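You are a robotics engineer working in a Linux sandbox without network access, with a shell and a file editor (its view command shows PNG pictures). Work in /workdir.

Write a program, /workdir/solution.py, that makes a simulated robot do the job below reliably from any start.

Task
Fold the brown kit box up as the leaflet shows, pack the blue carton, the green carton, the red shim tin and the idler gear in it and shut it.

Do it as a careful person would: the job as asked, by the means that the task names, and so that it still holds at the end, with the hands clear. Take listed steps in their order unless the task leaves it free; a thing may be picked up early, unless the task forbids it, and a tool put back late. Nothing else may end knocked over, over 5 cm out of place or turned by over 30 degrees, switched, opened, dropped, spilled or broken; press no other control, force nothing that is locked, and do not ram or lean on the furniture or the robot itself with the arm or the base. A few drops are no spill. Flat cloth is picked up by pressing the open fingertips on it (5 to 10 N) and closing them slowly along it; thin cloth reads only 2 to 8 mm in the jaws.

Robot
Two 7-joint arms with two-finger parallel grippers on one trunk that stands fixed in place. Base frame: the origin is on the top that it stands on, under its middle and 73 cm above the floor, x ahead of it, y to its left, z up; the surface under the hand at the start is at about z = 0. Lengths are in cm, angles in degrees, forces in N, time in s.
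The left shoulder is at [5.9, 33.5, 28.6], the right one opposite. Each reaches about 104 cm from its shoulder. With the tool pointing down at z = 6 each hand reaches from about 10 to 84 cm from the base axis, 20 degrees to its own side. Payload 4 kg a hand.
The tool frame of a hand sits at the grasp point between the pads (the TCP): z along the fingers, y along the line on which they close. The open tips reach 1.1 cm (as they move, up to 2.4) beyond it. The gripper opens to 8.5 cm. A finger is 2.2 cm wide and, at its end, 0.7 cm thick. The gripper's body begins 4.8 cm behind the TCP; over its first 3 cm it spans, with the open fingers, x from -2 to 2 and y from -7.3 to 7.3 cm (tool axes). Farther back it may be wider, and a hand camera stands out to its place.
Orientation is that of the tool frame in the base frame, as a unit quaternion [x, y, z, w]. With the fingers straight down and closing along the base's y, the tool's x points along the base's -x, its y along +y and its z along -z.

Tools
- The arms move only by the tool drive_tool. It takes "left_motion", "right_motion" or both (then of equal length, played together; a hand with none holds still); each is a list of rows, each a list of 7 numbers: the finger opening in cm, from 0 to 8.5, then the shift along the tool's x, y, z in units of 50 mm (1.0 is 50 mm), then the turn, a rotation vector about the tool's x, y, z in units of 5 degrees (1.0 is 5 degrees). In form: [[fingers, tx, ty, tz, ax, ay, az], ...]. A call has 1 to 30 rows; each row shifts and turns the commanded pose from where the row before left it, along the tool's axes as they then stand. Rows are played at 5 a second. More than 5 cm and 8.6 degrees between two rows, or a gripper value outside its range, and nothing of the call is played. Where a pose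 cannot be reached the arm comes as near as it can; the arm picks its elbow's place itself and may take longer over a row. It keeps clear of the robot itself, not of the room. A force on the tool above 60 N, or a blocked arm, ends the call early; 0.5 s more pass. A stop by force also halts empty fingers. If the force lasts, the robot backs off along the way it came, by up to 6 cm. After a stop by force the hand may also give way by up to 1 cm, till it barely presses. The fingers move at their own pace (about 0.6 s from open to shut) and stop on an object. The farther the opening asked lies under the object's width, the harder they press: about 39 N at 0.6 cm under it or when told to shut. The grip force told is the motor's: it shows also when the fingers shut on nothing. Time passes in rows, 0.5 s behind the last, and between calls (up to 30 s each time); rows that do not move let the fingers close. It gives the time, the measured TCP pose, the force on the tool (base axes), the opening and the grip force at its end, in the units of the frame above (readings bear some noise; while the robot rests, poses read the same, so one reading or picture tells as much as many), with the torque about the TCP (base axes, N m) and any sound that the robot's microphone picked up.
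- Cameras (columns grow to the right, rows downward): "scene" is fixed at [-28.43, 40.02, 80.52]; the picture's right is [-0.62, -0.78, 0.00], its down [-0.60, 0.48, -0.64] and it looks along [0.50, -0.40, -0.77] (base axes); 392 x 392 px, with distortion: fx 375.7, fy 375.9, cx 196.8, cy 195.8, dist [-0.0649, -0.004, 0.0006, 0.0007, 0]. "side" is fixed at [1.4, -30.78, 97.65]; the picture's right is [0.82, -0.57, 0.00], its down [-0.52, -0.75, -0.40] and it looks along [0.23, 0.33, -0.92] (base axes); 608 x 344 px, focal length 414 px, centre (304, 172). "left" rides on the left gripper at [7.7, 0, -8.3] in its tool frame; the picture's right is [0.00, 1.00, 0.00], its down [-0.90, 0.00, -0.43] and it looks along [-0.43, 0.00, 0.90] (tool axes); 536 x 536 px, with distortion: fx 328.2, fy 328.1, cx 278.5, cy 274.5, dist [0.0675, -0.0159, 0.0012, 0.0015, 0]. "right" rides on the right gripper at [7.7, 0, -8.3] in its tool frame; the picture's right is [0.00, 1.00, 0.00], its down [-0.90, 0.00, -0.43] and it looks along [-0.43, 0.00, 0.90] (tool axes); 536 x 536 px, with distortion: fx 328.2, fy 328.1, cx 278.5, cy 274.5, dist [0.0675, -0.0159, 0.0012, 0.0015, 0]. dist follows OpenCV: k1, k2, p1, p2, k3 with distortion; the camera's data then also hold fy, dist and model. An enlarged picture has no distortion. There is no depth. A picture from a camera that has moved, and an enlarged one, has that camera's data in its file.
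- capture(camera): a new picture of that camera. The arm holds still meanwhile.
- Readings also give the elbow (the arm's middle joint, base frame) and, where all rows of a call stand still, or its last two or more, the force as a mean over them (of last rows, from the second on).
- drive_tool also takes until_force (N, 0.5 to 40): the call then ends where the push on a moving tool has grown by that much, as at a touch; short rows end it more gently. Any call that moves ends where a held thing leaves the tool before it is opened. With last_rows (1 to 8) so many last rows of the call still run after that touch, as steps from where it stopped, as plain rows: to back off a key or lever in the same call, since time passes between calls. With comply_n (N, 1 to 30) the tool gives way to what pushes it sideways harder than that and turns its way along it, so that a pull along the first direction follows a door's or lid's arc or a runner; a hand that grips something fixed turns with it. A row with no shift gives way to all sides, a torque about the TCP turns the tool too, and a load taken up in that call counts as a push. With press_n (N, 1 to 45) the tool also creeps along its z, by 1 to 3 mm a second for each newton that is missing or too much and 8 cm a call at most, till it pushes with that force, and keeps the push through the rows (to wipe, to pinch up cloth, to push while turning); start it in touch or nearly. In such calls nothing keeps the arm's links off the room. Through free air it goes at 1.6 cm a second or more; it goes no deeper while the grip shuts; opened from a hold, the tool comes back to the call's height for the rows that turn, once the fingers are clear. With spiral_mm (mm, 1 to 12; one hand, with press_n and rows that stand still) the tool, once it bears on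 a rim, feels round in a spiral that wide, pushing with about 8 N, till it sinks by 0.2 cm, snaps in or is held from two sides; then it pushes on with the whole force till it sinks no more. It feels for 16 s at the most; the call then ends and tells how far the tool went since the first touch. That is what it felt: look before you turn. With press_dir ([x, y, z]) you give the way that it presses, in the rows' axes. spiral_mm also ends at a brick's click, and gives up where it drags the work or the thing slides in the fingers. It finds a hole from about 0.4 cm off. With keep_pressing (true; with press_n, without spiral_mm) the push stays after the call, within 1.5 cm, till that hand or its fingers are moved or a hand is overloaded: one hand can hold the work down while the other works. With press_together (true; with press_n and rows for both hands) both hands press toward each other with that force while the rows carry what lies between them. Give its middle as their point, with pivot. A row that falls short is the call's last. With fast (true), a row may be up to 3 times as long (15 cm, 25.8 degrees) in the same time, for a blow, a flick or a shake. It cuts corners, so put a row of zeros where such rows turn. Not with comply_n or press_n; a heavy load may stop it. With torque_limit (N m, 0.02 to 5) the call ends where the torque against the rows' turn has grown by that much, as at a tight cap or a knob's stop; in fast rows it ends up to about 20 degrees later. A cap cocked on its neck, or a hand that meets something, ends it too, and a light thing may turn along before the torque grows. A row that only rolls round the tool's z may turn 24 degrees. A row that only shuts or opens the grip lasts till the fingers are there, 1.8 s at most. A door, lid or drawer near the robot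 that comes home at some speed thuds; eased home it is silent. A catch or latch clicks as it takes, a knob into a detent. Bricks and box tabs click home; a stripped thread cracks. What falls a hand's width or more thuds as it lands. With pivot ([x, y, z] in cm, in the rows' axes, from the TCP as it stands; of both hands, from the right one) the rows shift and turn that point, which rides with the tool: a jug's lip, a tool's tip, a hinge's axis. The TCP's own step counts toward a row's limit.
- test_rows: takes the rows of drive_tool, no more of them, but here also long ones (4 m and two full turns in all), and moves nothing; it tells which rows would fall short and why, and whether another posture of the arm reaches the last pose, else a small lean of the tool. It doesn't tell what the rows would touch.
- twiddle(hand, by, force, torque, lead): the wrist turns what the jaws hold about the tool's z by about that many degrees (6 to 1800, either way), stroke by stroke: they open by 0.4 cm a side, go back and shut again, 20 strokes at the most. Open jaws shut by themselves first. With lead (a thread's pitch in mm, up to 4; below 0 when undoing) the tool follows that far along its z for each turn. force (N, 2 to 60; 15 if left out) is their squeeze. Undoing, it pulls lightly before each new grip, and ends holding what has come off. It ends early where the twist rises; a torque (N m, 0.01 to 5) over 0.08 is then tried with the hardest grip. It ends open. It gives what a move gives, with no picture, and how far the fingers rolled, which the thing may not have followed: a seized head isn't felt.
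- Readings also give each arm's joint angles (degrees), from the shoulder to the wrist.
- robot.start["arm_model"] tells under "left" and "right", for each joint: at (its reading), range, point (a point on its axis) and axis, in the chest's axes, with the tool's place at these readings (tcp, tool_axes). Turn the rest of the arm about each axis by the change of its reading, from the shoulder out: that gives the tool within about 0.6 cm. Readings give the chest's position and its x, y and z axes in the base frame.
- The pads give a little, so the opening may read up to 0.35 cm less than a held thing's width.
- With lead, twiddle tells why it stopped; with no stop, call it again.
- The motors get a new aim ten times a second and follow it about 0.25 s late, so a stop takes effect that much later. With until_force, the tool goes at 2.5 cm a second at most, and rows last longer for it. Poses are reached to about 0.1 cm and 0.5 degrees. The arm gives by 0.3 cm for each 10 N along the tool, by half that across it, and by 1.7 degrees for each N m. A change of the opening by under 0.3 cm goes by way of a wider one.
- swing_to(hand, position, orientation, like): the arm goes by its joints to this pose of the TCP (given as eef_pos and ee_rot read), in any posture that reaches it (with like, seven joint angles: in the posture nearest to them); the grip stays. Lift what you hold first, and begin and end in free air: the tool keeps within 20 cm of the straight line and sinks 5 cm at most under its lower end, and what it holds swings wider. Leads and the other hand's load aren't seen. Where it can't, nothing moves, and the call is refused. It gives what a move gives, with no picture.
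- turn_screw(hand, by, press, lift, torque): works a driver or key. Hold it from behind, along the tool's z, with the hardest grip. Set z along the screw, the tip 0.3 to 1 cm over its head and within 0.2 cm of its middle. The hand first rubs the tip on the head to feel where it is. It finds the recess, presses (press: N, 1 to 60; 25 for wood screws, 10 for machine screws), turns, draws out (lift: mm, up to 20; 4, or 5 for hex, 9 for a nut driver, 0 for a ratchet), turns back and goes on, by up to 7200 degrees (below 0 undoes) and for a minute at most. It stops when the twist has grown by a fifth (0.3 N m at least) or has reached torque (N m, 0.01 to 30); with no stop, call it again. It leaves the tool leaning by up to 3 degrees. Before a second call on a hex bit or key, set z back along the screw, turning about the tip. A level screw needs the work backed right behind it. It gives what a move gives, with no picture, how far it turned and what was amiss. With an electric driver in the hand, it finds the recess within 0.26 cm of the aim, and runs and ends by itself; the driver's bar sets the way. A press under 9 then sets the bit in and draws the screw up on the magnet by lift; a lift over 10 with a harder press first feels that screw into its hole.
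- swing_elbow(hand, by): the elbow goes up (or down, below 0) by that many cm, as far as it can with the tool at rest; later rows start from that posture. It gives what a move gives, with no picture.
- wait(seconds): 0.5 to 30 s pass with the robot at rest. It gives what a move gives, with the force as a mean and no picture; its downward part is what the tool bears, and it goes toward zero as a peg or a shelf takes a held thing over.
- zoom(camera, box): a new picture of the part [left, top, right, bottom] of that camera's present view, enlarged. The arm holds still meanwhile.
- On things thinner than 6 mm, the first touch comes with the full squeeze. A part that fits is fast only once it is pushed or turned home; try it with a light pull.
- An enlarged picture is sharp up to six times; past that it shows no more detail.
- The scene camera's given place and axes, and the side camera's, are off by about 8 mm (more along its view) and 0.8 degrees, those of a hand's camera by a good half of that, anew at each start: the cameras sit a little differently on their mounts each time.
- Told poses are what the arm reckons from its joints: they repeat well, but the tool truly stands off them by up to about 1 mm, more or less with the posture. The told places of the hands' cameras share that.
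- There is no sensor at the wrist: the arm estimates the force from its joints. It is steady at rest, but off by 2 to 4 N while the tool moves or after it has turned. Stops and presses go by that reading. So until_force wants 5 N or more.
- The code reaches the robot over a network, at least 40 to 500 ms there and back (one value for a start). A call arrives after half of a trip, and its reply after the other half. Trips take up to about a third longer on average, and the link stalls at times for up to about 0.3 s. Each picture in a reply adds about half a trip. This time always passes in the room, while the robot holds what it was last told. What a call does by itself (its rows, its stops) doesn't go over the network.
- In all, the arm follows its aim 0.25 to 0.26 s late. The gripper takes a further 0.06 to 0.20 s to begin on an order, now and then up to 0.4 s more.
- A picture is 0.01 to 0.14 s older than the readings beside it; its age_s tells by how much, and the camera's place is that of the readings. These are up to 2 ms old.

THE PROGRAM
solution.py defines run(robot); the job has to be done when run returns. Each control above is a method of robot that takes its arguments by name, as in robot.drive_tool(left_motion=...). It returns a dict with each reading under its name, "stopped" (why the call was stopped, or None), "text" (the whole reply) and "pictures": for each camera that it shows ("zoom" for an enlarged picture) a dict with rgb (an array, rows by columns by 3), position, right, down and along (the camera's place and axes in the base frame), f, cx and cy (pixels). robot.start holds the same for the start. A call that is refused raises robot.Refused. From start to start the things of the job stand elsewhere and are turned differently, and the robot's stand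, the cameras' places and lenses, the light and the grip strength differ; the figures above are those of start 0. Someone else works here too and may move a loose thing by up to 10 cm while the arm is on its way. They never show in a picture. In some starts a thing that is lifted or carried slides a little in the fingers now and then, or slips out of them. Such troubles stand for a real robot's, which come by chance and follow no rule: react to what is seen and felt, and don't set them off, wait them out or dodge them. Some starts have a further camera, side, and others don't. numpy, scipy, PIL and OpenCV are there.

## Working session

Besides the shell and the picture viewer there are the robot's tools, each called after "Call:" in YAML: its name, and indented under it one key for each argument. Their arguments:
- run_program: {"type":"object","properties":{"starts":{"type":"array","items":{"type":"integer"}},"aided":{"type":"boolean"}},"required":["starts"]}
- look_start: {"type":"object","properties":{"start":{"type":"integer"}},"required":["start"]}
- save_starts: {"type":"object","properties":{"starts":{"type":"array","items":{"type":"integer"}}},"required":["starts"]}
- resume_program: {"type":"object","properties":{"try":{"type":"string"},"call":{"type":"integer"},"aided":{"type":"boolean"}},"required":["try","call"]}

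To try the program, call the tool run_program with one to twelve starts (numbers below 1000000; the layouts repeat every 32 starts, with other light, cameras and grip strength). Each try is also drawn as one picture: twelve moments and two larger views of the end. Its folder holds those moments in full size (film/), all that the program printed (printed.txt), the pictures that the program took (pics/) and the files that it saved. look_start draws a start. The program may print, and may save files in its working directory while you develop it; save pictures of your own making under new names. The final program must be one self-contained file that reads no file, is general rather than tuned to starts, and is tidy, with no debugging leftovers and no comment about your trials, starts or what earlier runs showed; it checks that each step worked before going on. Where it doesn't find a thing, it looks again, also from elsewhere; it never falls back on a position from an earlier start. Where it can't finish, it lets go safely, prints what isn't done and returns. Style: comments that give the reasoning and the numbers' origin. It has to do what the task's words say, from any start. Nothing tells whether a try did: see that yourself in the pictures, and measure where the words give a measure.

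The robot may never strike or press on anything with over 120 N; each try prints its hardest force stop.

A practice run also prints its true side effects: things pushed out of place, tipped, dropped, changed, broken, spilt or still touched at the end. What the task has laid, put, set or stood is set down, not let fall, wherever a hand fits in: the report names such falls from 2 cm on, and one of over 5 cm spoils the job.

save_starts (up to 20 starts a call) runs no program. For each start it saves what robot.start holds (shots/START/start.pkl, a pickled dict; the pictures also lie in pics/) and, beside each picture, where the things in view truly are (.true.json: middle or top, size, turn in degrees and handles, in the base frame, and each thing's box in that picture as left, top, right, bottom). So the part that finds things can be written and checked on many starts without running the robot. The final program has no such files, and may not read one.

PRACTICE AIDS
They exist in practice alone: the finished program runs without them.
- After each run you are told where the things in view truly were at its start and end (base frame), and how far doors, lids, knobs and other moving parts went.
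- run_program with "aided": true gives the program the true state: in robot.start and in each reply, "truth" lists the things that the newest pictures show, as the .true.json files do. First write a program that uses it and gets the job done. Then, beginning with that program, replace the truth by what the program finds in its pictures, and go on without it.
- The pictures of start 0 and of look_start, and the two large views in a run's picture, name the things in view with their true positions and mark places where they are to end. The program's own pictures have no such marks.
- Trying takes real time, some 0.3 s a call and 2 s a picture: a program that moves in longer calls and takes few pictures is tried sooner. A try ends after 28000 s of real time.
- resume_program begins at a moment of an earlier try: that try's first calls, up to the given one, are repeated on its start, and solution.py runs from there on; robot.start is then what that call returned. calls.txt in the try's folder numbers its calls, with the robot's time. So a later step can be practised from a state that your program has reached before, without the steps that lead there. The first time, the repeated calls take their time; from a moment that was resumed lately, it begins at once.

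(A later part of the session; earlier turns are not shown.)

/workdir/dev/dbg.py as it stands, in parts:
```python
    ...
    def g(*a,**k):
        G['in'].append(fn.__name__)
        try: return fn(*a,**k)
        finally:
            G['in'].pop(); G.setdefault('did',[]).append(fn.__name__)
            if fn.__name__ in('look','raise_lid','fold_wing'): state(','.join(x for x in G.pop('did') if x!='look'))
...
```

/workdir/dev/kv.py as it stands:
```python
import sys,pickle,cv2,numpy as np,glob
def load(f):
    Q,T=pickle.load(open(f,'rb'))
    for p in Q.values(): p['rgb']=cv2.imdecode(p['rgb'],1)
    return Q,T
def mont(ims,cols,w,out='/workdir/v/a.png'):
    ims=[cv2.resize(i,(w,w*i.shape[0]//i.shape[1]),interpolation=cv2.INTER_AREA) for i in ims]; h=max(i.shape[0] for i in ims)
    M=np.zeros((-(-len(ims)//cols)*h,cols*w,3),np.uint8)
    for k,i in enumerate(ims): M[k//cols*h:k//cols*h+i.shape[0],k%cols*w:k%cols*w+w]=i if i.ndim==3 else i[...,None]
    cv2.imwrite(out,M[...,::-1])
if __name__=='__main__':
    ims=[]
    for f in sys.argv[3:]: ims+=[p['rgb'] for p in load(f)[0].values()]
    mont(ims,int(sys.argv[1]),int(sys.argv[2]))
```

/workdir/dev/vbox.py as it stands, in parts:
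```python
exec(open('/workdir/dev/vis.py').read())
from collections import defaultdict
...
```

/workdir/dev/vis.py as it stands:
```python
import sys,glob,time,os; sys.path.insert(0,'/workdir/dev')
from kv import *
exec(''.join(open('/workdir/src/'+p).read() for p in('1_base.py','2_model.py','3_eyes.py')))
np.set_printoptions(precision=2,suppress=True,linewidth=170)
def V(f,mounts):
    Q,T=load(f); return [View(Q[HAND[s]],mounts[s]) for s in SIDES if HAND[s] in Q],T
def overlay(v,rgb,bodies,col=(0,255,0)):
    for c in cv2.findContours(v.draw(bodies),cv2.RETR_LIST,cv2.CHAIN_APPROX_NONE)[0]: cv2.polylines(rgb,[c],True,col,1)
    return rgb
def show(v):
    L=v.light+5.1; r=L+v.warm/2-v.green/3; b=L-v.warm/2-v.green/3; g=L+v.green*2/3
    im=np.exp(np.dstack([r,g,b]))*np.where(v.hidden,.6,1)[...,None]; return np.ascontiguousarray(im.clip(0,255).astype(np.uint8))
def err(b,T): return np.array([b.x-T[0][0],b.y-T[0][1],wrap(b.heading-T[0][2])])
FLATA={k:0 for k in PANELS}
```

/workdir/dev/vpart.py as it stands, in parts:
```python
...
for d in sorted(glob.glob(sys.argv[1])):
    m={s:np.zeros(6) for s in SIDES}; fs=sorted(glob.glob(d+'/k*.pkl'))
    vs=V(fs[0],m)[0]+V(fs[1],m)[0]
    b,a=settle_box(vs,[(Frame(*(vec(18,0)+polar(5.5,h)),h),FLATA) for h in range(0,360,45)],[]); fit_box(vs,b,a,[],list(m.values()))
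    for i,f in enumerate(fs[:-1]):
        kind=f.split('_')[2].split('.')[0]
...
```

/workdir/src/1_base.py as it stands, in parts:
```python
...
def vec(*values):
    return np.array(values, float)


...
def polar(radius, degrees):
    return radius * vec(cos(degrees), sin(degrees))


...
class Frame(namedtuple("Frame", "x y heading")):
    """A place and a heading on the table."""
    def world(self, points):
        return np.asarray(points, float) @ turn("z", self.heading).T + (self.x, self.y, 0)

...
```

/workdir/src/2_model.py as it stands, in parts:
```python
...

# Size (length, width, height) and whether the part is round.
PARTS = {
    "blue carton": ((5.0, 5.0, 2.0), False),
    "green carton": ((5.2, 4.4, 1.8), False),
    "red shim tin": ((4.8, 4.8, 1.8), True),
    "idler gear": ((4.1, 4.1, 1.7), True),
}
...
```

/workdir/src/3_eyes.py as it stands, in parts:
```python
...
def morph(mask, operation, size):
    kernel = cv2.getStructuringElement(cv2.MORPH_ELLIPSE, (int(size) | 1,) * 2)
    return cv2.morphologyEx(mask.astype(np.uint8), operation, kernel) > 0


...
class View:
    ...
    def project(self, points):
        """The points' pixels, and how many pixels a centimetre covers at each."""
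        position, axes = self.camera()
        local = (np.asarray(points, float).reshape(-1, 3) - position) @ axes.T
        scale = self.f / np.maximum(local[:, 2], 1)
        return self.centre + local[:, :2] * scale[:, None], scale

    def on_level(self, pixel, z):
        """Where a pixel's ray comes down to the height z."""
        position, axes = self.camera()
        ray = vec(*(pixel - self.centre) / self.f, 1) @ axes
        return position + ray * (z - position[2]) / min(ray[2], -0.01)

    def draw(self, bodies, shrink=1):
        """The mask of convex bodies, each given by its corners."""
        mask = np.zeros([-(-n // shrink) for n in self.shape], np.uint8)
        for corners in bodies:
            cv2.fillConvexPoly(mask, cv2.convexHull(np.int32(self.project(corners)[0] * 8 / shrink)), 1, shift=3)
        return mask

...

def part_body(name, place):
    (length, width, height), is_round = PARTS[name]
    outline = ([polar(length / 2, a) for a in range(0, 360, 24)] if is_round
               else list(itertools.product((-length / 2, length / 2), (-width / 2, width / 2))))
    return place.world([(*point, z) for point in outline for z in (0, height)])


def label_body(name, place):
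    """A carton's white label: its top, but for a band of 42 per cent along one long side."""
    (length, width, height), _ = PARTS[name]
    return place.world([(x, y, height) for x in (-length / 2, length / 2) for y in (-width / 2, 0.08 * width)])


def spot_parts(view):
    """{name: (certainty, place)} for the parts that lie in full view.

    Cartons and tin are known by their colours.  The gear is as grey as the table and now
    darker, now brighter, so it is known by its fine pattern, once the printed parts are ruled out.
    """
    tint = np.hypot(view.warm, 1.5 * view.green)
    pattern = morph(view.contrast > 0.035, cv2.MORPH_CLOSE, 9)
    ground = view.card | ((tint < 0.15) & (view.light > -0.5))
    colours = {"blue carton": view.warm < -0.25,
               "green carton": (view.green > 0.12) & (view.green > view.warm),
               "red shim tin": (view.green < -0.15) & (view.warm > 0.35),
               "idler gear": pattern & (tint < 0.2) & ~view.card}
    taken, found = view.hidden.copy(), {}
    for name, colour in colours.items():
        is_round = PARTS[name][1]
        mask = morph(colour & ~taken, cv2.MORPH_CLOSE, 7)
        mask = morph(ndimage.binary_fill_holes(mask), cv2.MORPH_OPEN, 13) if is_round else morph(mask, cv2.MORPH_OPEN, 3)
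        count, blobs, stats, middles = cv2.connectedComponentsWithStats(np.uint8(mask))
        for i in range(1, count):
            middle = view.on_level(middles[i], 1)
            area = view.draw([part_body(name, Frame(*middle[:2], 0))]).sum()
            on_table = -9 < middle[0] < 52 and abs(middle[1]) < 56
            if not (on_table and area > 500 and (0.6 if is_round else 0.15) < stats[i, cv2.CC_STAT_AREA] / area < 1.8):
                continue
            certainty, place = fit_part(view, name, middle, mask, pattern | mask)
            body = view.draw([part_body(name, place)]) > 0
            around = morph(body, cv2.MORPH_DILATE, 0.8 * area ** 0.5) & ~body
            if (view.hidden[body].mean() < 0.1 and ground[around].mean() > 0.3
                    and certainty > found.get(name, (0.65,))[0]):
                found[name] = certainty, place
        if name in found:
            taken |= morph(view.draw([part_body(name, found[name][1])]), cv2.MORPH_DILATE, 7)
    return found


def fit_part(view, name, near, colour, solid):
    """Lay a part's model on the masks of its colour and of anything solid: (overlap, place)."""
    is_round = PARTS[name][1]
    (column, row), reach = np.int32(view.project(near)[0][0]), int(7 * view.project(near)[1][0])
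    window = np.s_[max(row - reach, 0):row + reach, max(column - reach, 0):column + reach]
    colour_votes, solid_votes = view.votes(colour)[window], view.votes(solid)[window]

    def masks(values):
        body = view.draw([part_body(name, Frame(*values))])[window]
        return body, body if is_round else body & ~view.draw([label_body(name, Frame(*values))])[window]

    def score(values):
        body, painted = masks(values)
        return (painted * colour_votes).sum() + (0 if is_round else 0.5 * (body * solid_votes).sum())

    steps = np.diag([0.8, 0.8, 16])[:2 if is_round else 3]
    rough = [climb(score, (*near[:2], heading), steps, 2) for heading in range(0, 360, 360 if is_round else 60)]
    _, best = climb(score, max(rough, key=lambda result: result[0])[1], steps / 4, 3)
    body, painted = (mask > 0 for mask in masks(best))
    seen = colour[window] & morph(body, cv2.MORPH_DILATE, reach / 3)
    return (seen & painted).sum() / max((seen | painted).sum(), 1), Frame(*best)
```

View /workdir/v/a.png

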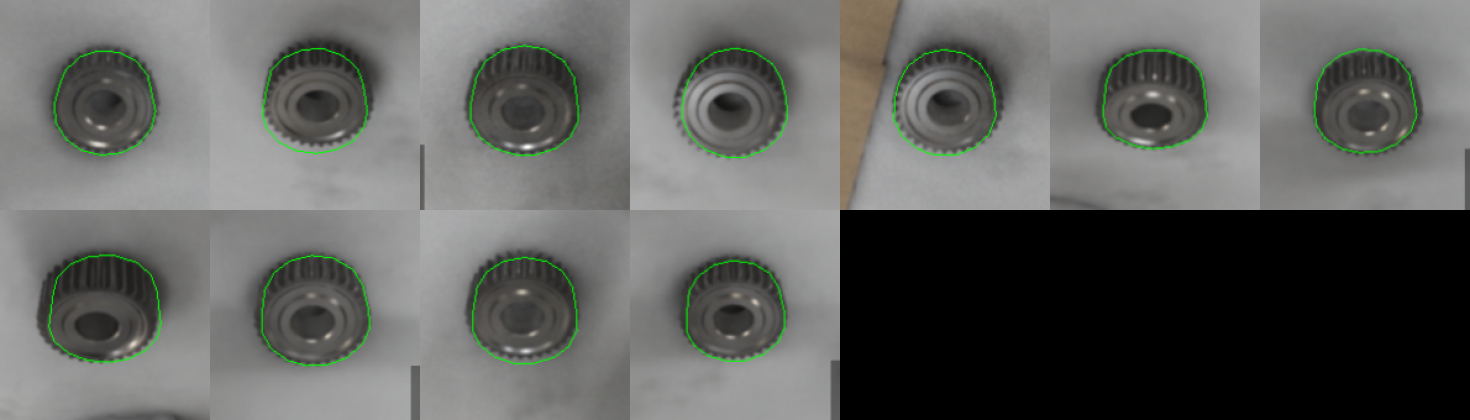

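```bash
cd /workdir && python3 - <<'E'
import re
p='src/3_eyes.py'; s=open(p).read()
a=s.index('def spot_parts(view):'); b=s.index('def fit_part(')
s=s[:a]+'''def spot_parts(view):
    """{name: (certainty, place)} for the parts that lie in full view.

    Cartons and tin are known by their paint.  The gear is as grey as the table and now
    darker, now brighter, so it is known as a finely patterned disc with no paint next to it.
    """
    tint = np.hypot(view.warm, 1.5 * view.green)
    pattern = morph(view.contrast > 0.035, cv2.MORPH_CLOSE, 9)
    ground = view.card | ((tint < 0.15) & (view.light > -0.5))
    colours = {"blue carton": view.warm < -0.25,
               "green carton": (view.green > 0.12) & (view.green > view.warm),
               "red shim tin": (view.green < -0.15) & (view.warm > 0.35)}
    paint = np.any(list(colours.values()), axis=0)
    taken, found = view.hidden.copy(), {}
    for name, (_, is_round) in PARTS.items():
        mask = morph(colours.get(name, pattern & (tint < 0.25) & ~view.card) & ~taken, cv2.MORPH_CLOSE, 7)
        mask = morph(ndimage.binary_fill_holes(mask), cv2.MORPH_OPEN, 13) if is_round else morph(mask, cv2.MORPH_OPEN, 3)
        if name not in colours:
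            mask = morph(mask, cv2.MORPH_ERODE, 5)  # contrast spreads beyond the edge
        count, _, stats, middles = cv2.connectedComponentsWithStats(np.uint8(mask))
        for i in range(1, count):
            middle = view.on_level(middles[i], 1)
            area = view.draw([part_body(name, Frame(*middle[:2], 0))]).sum()
            on_table = -9 < middle[0] < 52 and abs(middle[1]) < 56
            if not (on_table and area > 500 and (0.6 if is_round else 0.15) < stats[i, cv2.CC_STAT_AREA] / area < 1.8):
                continue
            certainty, place = fit_part(view, name, middle, mask, pattern | mask)
            body = view.draw([part_body(name, place)]) > 0
            close, around = (morph(body, cv2.MORPH_DILATE, share * area ** 0.5) for share in (0.3, 0.8))
            is_label = name not in colours and (paint & ~taken)[close].mean() > 0.03
            if (view.hidden[body].mean() < 0.1 and ground[around & ~body].mean() > 0.3 and not is_label
                    and certainty > found.get(name, (0.7 if is_round else 0.5,))[0]):
                found[name] = certainty, place
        if name in found:
            taken |= morph(view.draw([part_body(name, found[name][1])]), cv2.MORPH_DILATE, 7)
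    return found


'''+s[b:]
open(p,'w').write(s)
p='dev/vpart.py'; s=open(p).read()
a=s.index("    m={s:np.zeros"); b=s.index("    for i,f in enumerate")
s=s[:a]+"    m=pickle.load(open(d+'/mount.p','rb')); fs=sorted(glob.glob(d+'/k*.pkl'))\n"+s[b:]
open(p,'w').write(s)
E
sed -i 's/"idler gear": ((4.1, 4.1, 1.7)/"idler gear": ((4.2, 4.2, 1.7)/' src/2_model.py
python3 dev/vpart.py 'runs/05[37]_*'
```

```text
('blue carton', 'first') 10 miss 0 mean [0.34 2.5  0.78] max [1.07 7.  ] minq 0.7
('blue carton', 'inbox') 18 miss 6 mean [0.6  2.06 0.65] max [1.07 6.  ] minq 0.55
('blue carton', 'look') 27 miss 0 mean [0.41 2.59 0.79] max [1.02 7.  ] minq 0.69
('blue carton', 'pin') 16 miss 0 mean [0.15 0.38 0.88] max [0.31 2.  ] minq 0.75
('blue carton', 'survey') 12 miss 0 mean [0.19 0.33 0.71] max [0.52 1.  ] minq 0.54
('green carton', 'first') 11 miss 0 mean [0.49 2.45 0.85] max [0.91 9.  ] minq 0.75
('green carton', 'inbox') 26 miss 5 mean [0.55 2.19 0.68] max [0.97 7.  ] minq 0.52
('green carton', 'look') 33 miss 0 mean [0.61 2.7  0.82] max [ 1.16 11.  ] minq 0.58
('green carton', 'pin') 18 miss 0 mean [0.22 0.5  0.88] max [0.46 1.  ] minq 0.69
('green carton', 'survey') 11 miss 0 mean [0.24 1.   0.84] max [0.45 2.  ] minq 0.63
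('idler gear', 'first') 8 miss 0 mean [0.37 0.   0.9 ] max [0.76 0.  ] minq 0.83
('idler gear', 'inbox') 0 miss 28 mean [0. 0. 0.] max [0 0] minq 0
('idler gear', 'look') 27 miss 0 mean [0.32 0.   0.9 ] max [0.7 0. ] minq 0.83
('idler gear', 'pin') 15 miss 0 mean [0.37 0.   0.9 ] max [0.78 0.  ] minq 0.82
('idler gear', 'survey') 10 miss 0 mean [0.36 0.   0.87] max [0.62 0.  ] minq 0.78
('red shim tin', 'first') 7 miss 0 mean [0.16 0.   0.92] max [0.27 0.  ] minq 0.89
('red shim tin', 'inbox') 27 miss 1 mean [0.54 0.   0.91] max [0.92 0.  ] minq 0.71
('red shim tin', 'look') 35 miss 0 mean [0.24 0.   0.91] max [0.83 0.  ] minq 0.72
('red shim tin', 'pin') 14 miss 0 mean [0.18 0.   0.93] max [0.36 0.  ] minq 0.87
('red shim tin', 'survey') 13 miss 0 mean [0.25 0.   0.92] max [0.45 0.  ] minq 0.89
0.07596010223763888 0.3346586227416992 10
```

View /workdir/v/a.png

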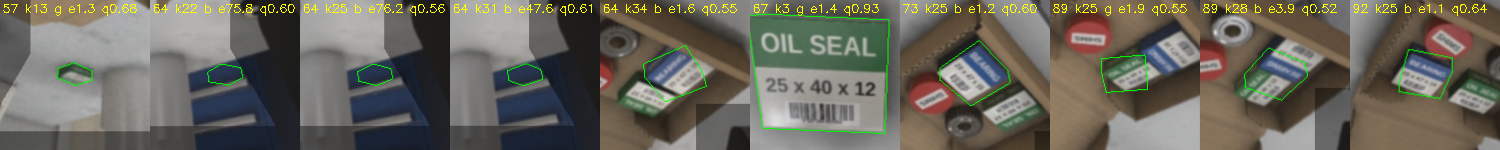

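```bash
cd /workdir && cat > dev/vg.py <<'E'
exec(open('/workdir/dev/vis.py').read())
ims=[]; _f=fit_part; last={}
def fit_part(view,name,near,colour,*a):
    last[name]=colour; return _f(view,name,near,colour,*a)
n='idler gear'
for d in sorted(glob.glob(sys.argv[1])):
    m=pickle.load(open(d+'/mount.p','rb')); fs=sorted(glob.glob(d+'/k*.pkl'))
    for f in [f for f in fs if 'pin_idler' in f]:
        (v,),T=V(f,m); p=Frame(*T[2][n]); q,g=spot_parts(v)[n]
        im=overlay(v,show(v),[part_body(n,g)]); u=v.project((p.x,p.y,1))[0][0]
        for c in cv2.findContours(np.uint8(last[n]),cv2.RETR_LIST,cv2.CHAIN_APPROX_NONE)[0]: cv2.polylines(im,[c],True,(255,0,0),1)
        r=v.axes[0][:2]; e=vec(g.x-p.x,g.y-p.y)
        im=cv2.getRectSubPix(im,(170,170),tuple(map(float,u))); cv2.putText(im,f'{e@r:.2f} {e@(-r[1],r[0]):.2f}',(2,12),0,.45,(255,255,0)); ims.append(im)
mont(ims,8,170)
E
python3 dev/vg.py 'runs/05[37]_*'
```

```text
(no output)
```

View /workdir/v/a.png

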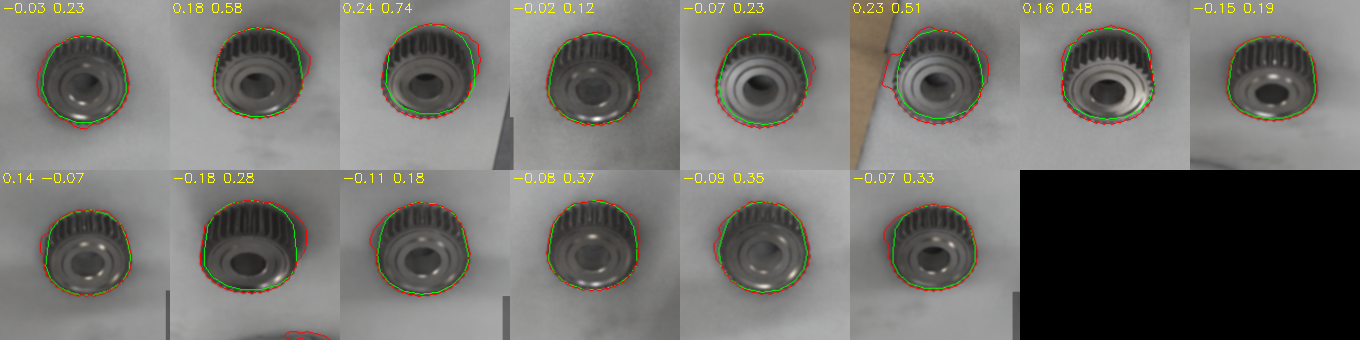

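```bash
cd /workdir && python3 - <<'E'
p='src/3_eyes.py'; s=open(p).read()
a=s.index('def part_body('); b=s.index('def label_body(')
s=s[:a]+'''def part_body(name, place):
    """A part's corners.  The gear cannot be told from its shadow, which widens its foot by a fifth."""
    (length, width, height), is_round = PARTS[name]
    outline = np.array([polar(length / 2, a) for a in range(0, 360, 24)] if is_round
                       else list(itertools.product((-length / 2, length / 2), (-width / 2, width / 2))))
    foot = outline * (1.2 if name == GEAR else 1)
    return place.world([(*point, 0) for point in foot] + [(*point, height) for point in outline])


'''+s[b:]
a=s.index('def spot_parts(view):'); b=s.index('def fit_part(')
s=s[:a]+'''def spot_parts(view):
    """{name: (certainty, place)} for the parts that lie in full view.

    Cartons and tin are known by their paint.  The gear is as grey as the table and now
    darker, now brighter, so it is known as a finely patterned disc with no paint next to it.
    """
    tint = np.hypot(view.warm, 1.5 * view.green)
    pattern = morph(view.contrast > 0.035, cv2.MORPH_CLOSE, 9)
    ground = view.card | ((tint < 0.15) & (view.light > -0.5))
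    colours = {"blue carton": view.warm < -0.25,
               "green carton": (view.green > 0.12) & (view.green > view.warm),
               "red shim tin": (view.green < -0.15) & (view.warm > 0.35)}
    paint = np.any(list(colours.values()), axis=0)
    # Contrast spreads some two pixels beyond an edge.
    colours[GEAR] = morph(pattern, cv2.MORPH_ERODE, 5) & (tint < 0.3)
    taken, found = view.hidden.copy(), {}

    def is_plausible(name, place):
        body = view.draw([part_body(name, place)]) > 0
        close, around = (morph(body, cv2.MORPH_DILATE, share * body.sum() ** 0.5) for share in (0.3, 0.8))
        if view.hidden[body].mean() > 0.1 or ground[around & ~body].mean() < 0.3:
            return False
        if PARTS[name][1]:
            return name != GEAR or (paint & ~taken)[close].mean() < 0.03
        return (tint[view.draw([label_body(name, place)]) > 0] < 0.2).mean() > 0.5

    for name, (_, is_round) in PARTS.items():
        mask = morph(colours[name] & ~taken, cv2.MORPH_CLOSE, 7)
        mask = morph(ndimage.binary_fill_holes(mask), cv2.MORPH_OPEN, 13) if is_round else morph(mask, cv2.MORPH_OPEN, 3)
        count, _, stats, middles = cv2.connectedComponentsWithStats(np.uint8(mask))
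        for i in range(1, count):
            middle = view.on_level(middles[i], 1)
            area = view.draw([part_body(name, Frame(*middle[:2], 0))]).sum()
            on_table = -9 < middle[0] < 52 and abs(middle[1]) < 56
            if on_table and area > 500 and (0.5 if is_round else 0.15) < stats[i, cv2.CC_STAT_AREA] / area < 1.8:
                certainty, place = fit_part(view, name, middle, mask, pattern | mask)
                if certainty > found.get(name, (0.65 if is_round else 0.5,))[0] and is_plausible(name, place):
                    found[name] = certainty, place
        if name in found:
            taken |= morph(view.draw([part_body(name, found[name][1])]), cv2.MORPH_DILATE, 7)
    return found


'''+s[b:]
open(p,'w').write(s)
p='src/2_model.py'; s=open(p).read()
s=s.replace('PARTS = {','GEAR = "idler gear"\nPARTS = {').replace('    "idler gear": (','    GEAR: (').replace('''# Size (length, width, height) and whether the part is round.
GEAR = "idler gear"
''','''GEAR = "idler gear"
# Size (length, width, height) and whether the part is round.
''')
open(p,'w').write(s)
E
python3 dev/vpart.py 'runs/05[37]_*'
```

```text
('blue carton', 'first') 10 miss 0 mean [0.34 2.5  0.78] max [1.07 7.  ] minq 0.7
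('blue carton', 'inbox') 19 miss 6 mean [0.6  2.37 0.65] max [1.07 8.  ] minq 0.55
('blue carton', 'look') 27 miss 0 mean [0.41 2.59 0.79] max [1.02 7.  ] minq 0.69
('blue carton', 'pin') 16 miss 0 mean [0.15 0.38 0.88] max [0.31 2.  ] minq 0.75
('blue carton', 'survey') 12 miss 0 mean [0.19 0.33 0.71] max [0.52 1.  ] minq 0.54
('green carton', 'first') 11 miss 0 mean [0.49 2.45 0.85] max [0.91 9.  ] minq 0.75
('green carton', 'inbox') 26 miss 5 mean [0.55 2.19 0.68] max [0.97 7.  ] minq 0.52
('green carton', 'look') 33 miss 0 mean [0.61 2.7  0.82] max [ 1.16 11.  ] minq 0.58
('green carton', 'pin') 18 miss 0 mean [0.22 0.5  0.88] max [0.46 1.  ] minq 0.69
('green carton', 'survey') 11 miss 0 mean [0.24 1.   0.84] max [0.45 2.  ] minq 0.63
('idler gear', 'first') 10 miss 0 mean [0.43 0.   0.88] max [0.69 0.  ] minq 0.72
('idler gear', 'inbox') 2 miss 6 mean [1.12 0.   0.74] max [1.16 0.  ] minq 0.73
('idler gear', 'look') 35 miss 0 mean [0.38 0.   0.9 ] max [0.78 0.  ] minq 0.73
('idler gear', 'pin') 15 miss 0 mean [0.23 0.   0.92] max [0.44 0.  ] minq 0.9
('idler gear', 'survey') 10 miss 0 mean [0.35 0.   0.92] max [0.51 0.  ] minq 0.87
('red shim tin', 'first') 7 miss 0 mean [0.16 0.   0.92] max [0.27 0.  ] minq 0.89
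('red shim tin', 'inbox') 28 miss 0 mean [0.56 0.   0.9 ] max [0.96 0.  ] minq 0.65
('red shim tin', 'look') 37 miss 0 mean [0.26 0.   0.9 ] max [0.83 0.  ] minq 0.67
('red shim tin', 'pin') 14 miss 0 mean [0.18 0.   0.93] max [0.36 0.  ] minq 0.87
('red shim tin', 'survey') 13 miss 0 mean [0.25 0.   0.92] max [0.45 0.  ] minq 0.89
0.07405254489085714 0.29906630516052246 27
```

View /workdir/v/a.png

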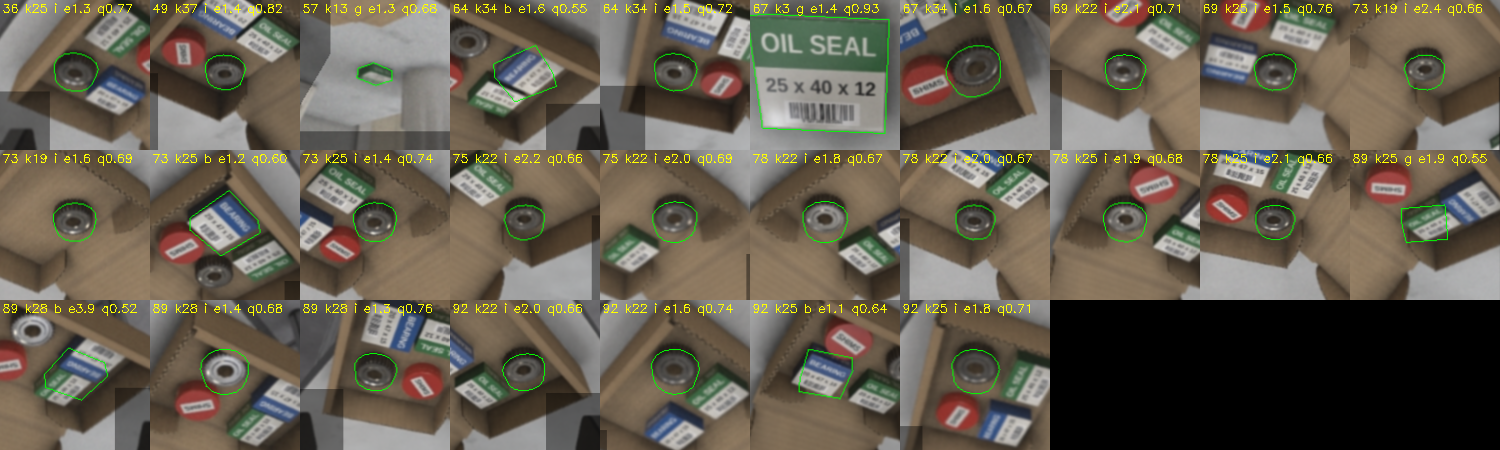

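```bash
cd /workdir && cat dev/vbox.py; cat lga; cat dev/fake.py | head -60
```

```text
exec(open('/workdir/dev/vis.py').read())
from collections import defaultdict
R=defaultdict(list); ims=[]
for d in sorted(glob.glob(sys.argv[1])):
    m={s:np.zeros(6) for s in SIDES}
    v1,T=V(d+'/k01_survey.pkl',m); v2,T=V(d+'/k02_first.pkl',m); vs=v1+v2
    b,a=settle_box(vs,[(Frame(*(vec(18,0)+polar(5.5,h)),h),FLATA) for h in range(0,360,45)],[])
    b,_,q=fit_box(vs,b,a,[],list(m.values())); R['survey'].append([*err(b,T),q,0])
    steps=[l.split()[2] for l in open(d+'/log.txt') if l[0]=='#']; steps=[x for x in steps if x not in('raise_lid','fold_wing','end')]
    ns=ne=0
    for st,f in zip(steps,sorted(glob.glob(d+'/k*look.pkl'))):
        t=time.time(); vs,T=V(f,m); cr=[]; near=b
        if st=='raise_side': cr=[('side',SIDES[ns])]; ns+=1
        if st=='fold_ear': s=SIDES[ne%2]; cr=[('front ear',s),('side',s)] if ne<2 else [('back ear',s)]; st+=str(ne//2); ne+=1
        if 'front' in st: cr=FRONT
        if st in('fold_flap','shut_lid'): cr=LID_PARTS
        if st in('drag','carry','fold_flap'): near=Frame(*(T[0]+np.random.uniform(-1,1,3)*(1,1,4)))
        b,a=settle_box(vs,[(p,{**a,**sh}) for p in {near,b} for sh in [{}]+(SHAPES[cr[0]] if cr else [])],cr)
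        b,a,q=fit_box(vs,b,a,cr)
        if 'ear' in st: a[cr[0]]=ear_angle(vs,b,a,cr[0])
        R[st].append([*err(b,T),q,time.time()-t]+[a[c]-T[1][c] for c in cr])
        if st in os.environ.get('P',''): print(d[-2:],st,vec(*[a[c] for c in cr]),T[1]['lid'],T[1]['flap'])
        if st==os.environ.get('S') and len(ims)<6: ims+=[overlay(v,show(v),slabs(b,a).values()) for v in vs]
for k,r in R.items(): print(f'{k:12s}{len(r):3d} min',np.min(r,0),'\n                max',np.max(r,0),'mean',np.mean(r,0)[:3])
if ims: mont(ims,3,450)
#!/bin/bash
n=$(ls /workdir/runs | tail -1 | cut -c1-3); date +%T
for d in /workdir/runs/${2:-$n}_*; do echo "== $(basename $d)"; cut -c1-${1:-170} $(find $d -name log.txt) | grep -vE "^(  File|    [ ~^]*$|Traceback)" | head -${3:-70}; done
"""offline kinematic check: python3 dev/fake.py START"""
import sys,os,pickle,json,glob,numpy as np
from scipy.spatial.transform import Rotation as Rot
os.makedirs('/tmp/fk',exist_ok=True); os.chdir('/tmp/fk')
src=''.join(open('/workdir/'+p).read() for p in('src/1_base.py','src/2_model.py','dev/eyes_truth.py','src/4_job.py','src/5_run.py','dev/dbg.py'))
M={}; exec(compile(src,'sol','exec'),M); M['FAKE']=True; M['print']=lambda *a:None
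st=pickle.load(open('/workdir/shots/31/start.pkl','rb')); Frame=M['Frame']; H=M['HAND']
def body(p,R,g):
    w=5.2+g*.13
    S=[(0,s*(g/2+.6),1.6,.8) for s in(1,-1)]+[(0,s*(g/2+1.6),-2.5,1.6) for s in(1,-1)]+[(0,s*w,-6.3,1.4) for s in(1,-1)]+[(0,0,z,3.9) for z in(-9,-13,-18,-24)]+[(0,0,-31,5)]+[(-3.6,s,z,1.8) for s in(1,-1) for z in(-7.5,-10.5)]+[(7.7,0,-8.6,2),(7,0,-13.5,3)]
    S=np.array(S); return S[:,:3]@R.T+p,S[:,3]
class Fake:
    class Refused(Exception): pass
    def __init__(s):
        s.start=st; s.ch={k:M['Chain'](st,H[k]) for k in(1,-1)}; s.q={k:np.array(st[H[k]+'_joint angles']) for k in(1,-1)}
        s.P={k:list(s.ch[k].forward(s.q[k])[:2])+[8.5] for k in(1,-1)}; s.t=0; s.m={}; s.fake_gap=.9
    def rd(s):
        r={'stopped':None,'text':'','t':s.t}
        for k in(1,-1):
            p,R,g=s.P[k]; r.update({H[k]+'_eef_pos':p.tolist(),H[k]+'_ee_rot':Rot.from_matrix(R).as_quat().tolist(),H[k]+'_finger_gap':g,H[k]+'_joint angles':s.q[k].tolist()})
        return r
    def lo(s,n,v):
        if n==os.environ.get('W') and v<float(os.environ.get('V',0)): print('   ',n,round(v,1),[np.round(s.P[k][0],1).tolist()+[round(float(s.P[k][2]),1)] for k in(1,-1)])
        s.m[n]=min(s.m.get(n,999),v)
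    def drive_tool(s,left_motion=None,right_motion=None,**kw):
        n=len(left_motion or right_motion); s.t+=n*.2+.65
        for i in range(n):
            for k,m in((1,left_motion),(-1,right_motion)):
                if not m: continue
                r=np.array(m[i]); assert np.linalg.norm(r[1:4])<=1 and np.linalg.norm(r[4:])*5<=8.6 and 0<=r[0]<=8.5
                p,R,_=s.P[k]; s.P[k]=[p+R@r[1:4]*5,R@Rot.from_rotvec(np.radians(r[4:]*5)).as_matrix(),r[0]]
                for _ in range(6):
                    p,R,pt,ax=s.ch[k].forward(s.q[k]); e=np.r_[(s.P[k][0]-p)/31,Rot.from_matrix(s.P[k][1]@R.T).as_rotvec()]
                    J=np.r_[np.cross(ax,p-pt).T/31,ax.T]; s.q[k]=s.q[k]+.7*np.degrees(J.T@np.linalg.solve(J@J.T+1e-3*np.eye(6),e))
                h=H[k][0]; q=s.q[k]; s.lo(h+'d',np.linalg.norm(pt[5]-pt[1])); s.lo(h+'j6',q[5]); s.lo(h+'j2',q[1]); s.lo(h+'lim',min(175-abs(q[[0,2,4,6]]).max(),117-abs(q[5])))
            (a,ra),(b,rb)=body(*s.P[1]),body(*s.P[-1]); s.lo('hh',(np.linalg.norm(a[:,None]-b,axis=2)-ra[:,None]-rb).min())
            c=np.r_[a,b]; rc=np.r_[ra,rb]
            s.lo('pole',min((np.hypot(c[:,0],c[:,1])-2-rc).min(),(np.linalg.norm(np.maximum(abs(c-[0,0,5.5])-[7,4,5.5],0),axis=1)-rc).min()))
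            s.lo('leaf',np.hypot(np.maximum(-.8*(c[:,0]-43.3)+.6*c[:,2],0),np.maximum(abs(c[:,1])-31,0)).__sub__(rc).min())
        return s.rd()
    def swing_to(s,hand,position,orientation,like):
        k=1 if hand=='left' else -1; s.q[k]=np.array(like); s.P[k][:2]=np.array(position),Rot.from_quat(orientation).as_matrix(); s.t+=2.5; s.m['swing']=s.m.get('swing',0)+1; return s.rd()
R=Fake(); A=M['Arms'](R)
import inspect
def gap(s):
    n=[x.function for x in inspect.stack(0)[1:4]]
    return .9 if 'pinch_front' in n else .66 if n[0]=='fold_wing' else .3
A.gap=gap
def go(tag,fn,*a,look=None):
    t=R.t; R.m={}; o=fn(A,*a)
    if look: A.park({k:[M['station'](Frame(look.x,look.y,0),k)] for k in(1,-1)})
    print(f'{tag:9s} {R.t-t:3.0f}s',' '.join(f'{k}={v:.0f}' if k[1]=='j' or 'lim' in k else f'{k}={v:.1f}' for k,v in sorted(R.m.items()))); return o
F,L,W,P=[M[k+'_PLACE'] for k in('FLAT','LID','LID','SHUT')]
for k in(1,-1): A.swing(k,M['station'](F,k))
go('drag',M['drag'],Frame(17.2,3.5,-36),F,look=F)
b=Frame(15.1,-2.5,164)
for g in M['strokes'](b): go('turn',M['drag'],b,g,look=F); b=g
for k in(1,-1): go('side',M['raise_side'],F,k,look=F)
for k in(1,-1): go('ear',M['fold_ear'],F,k,1,look=F)
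go('roll',M['roll_front'],F,look=F); go('catch',M['catch_front'],F,look=F); go('carry',M['carry'],F,L,look=L)
```

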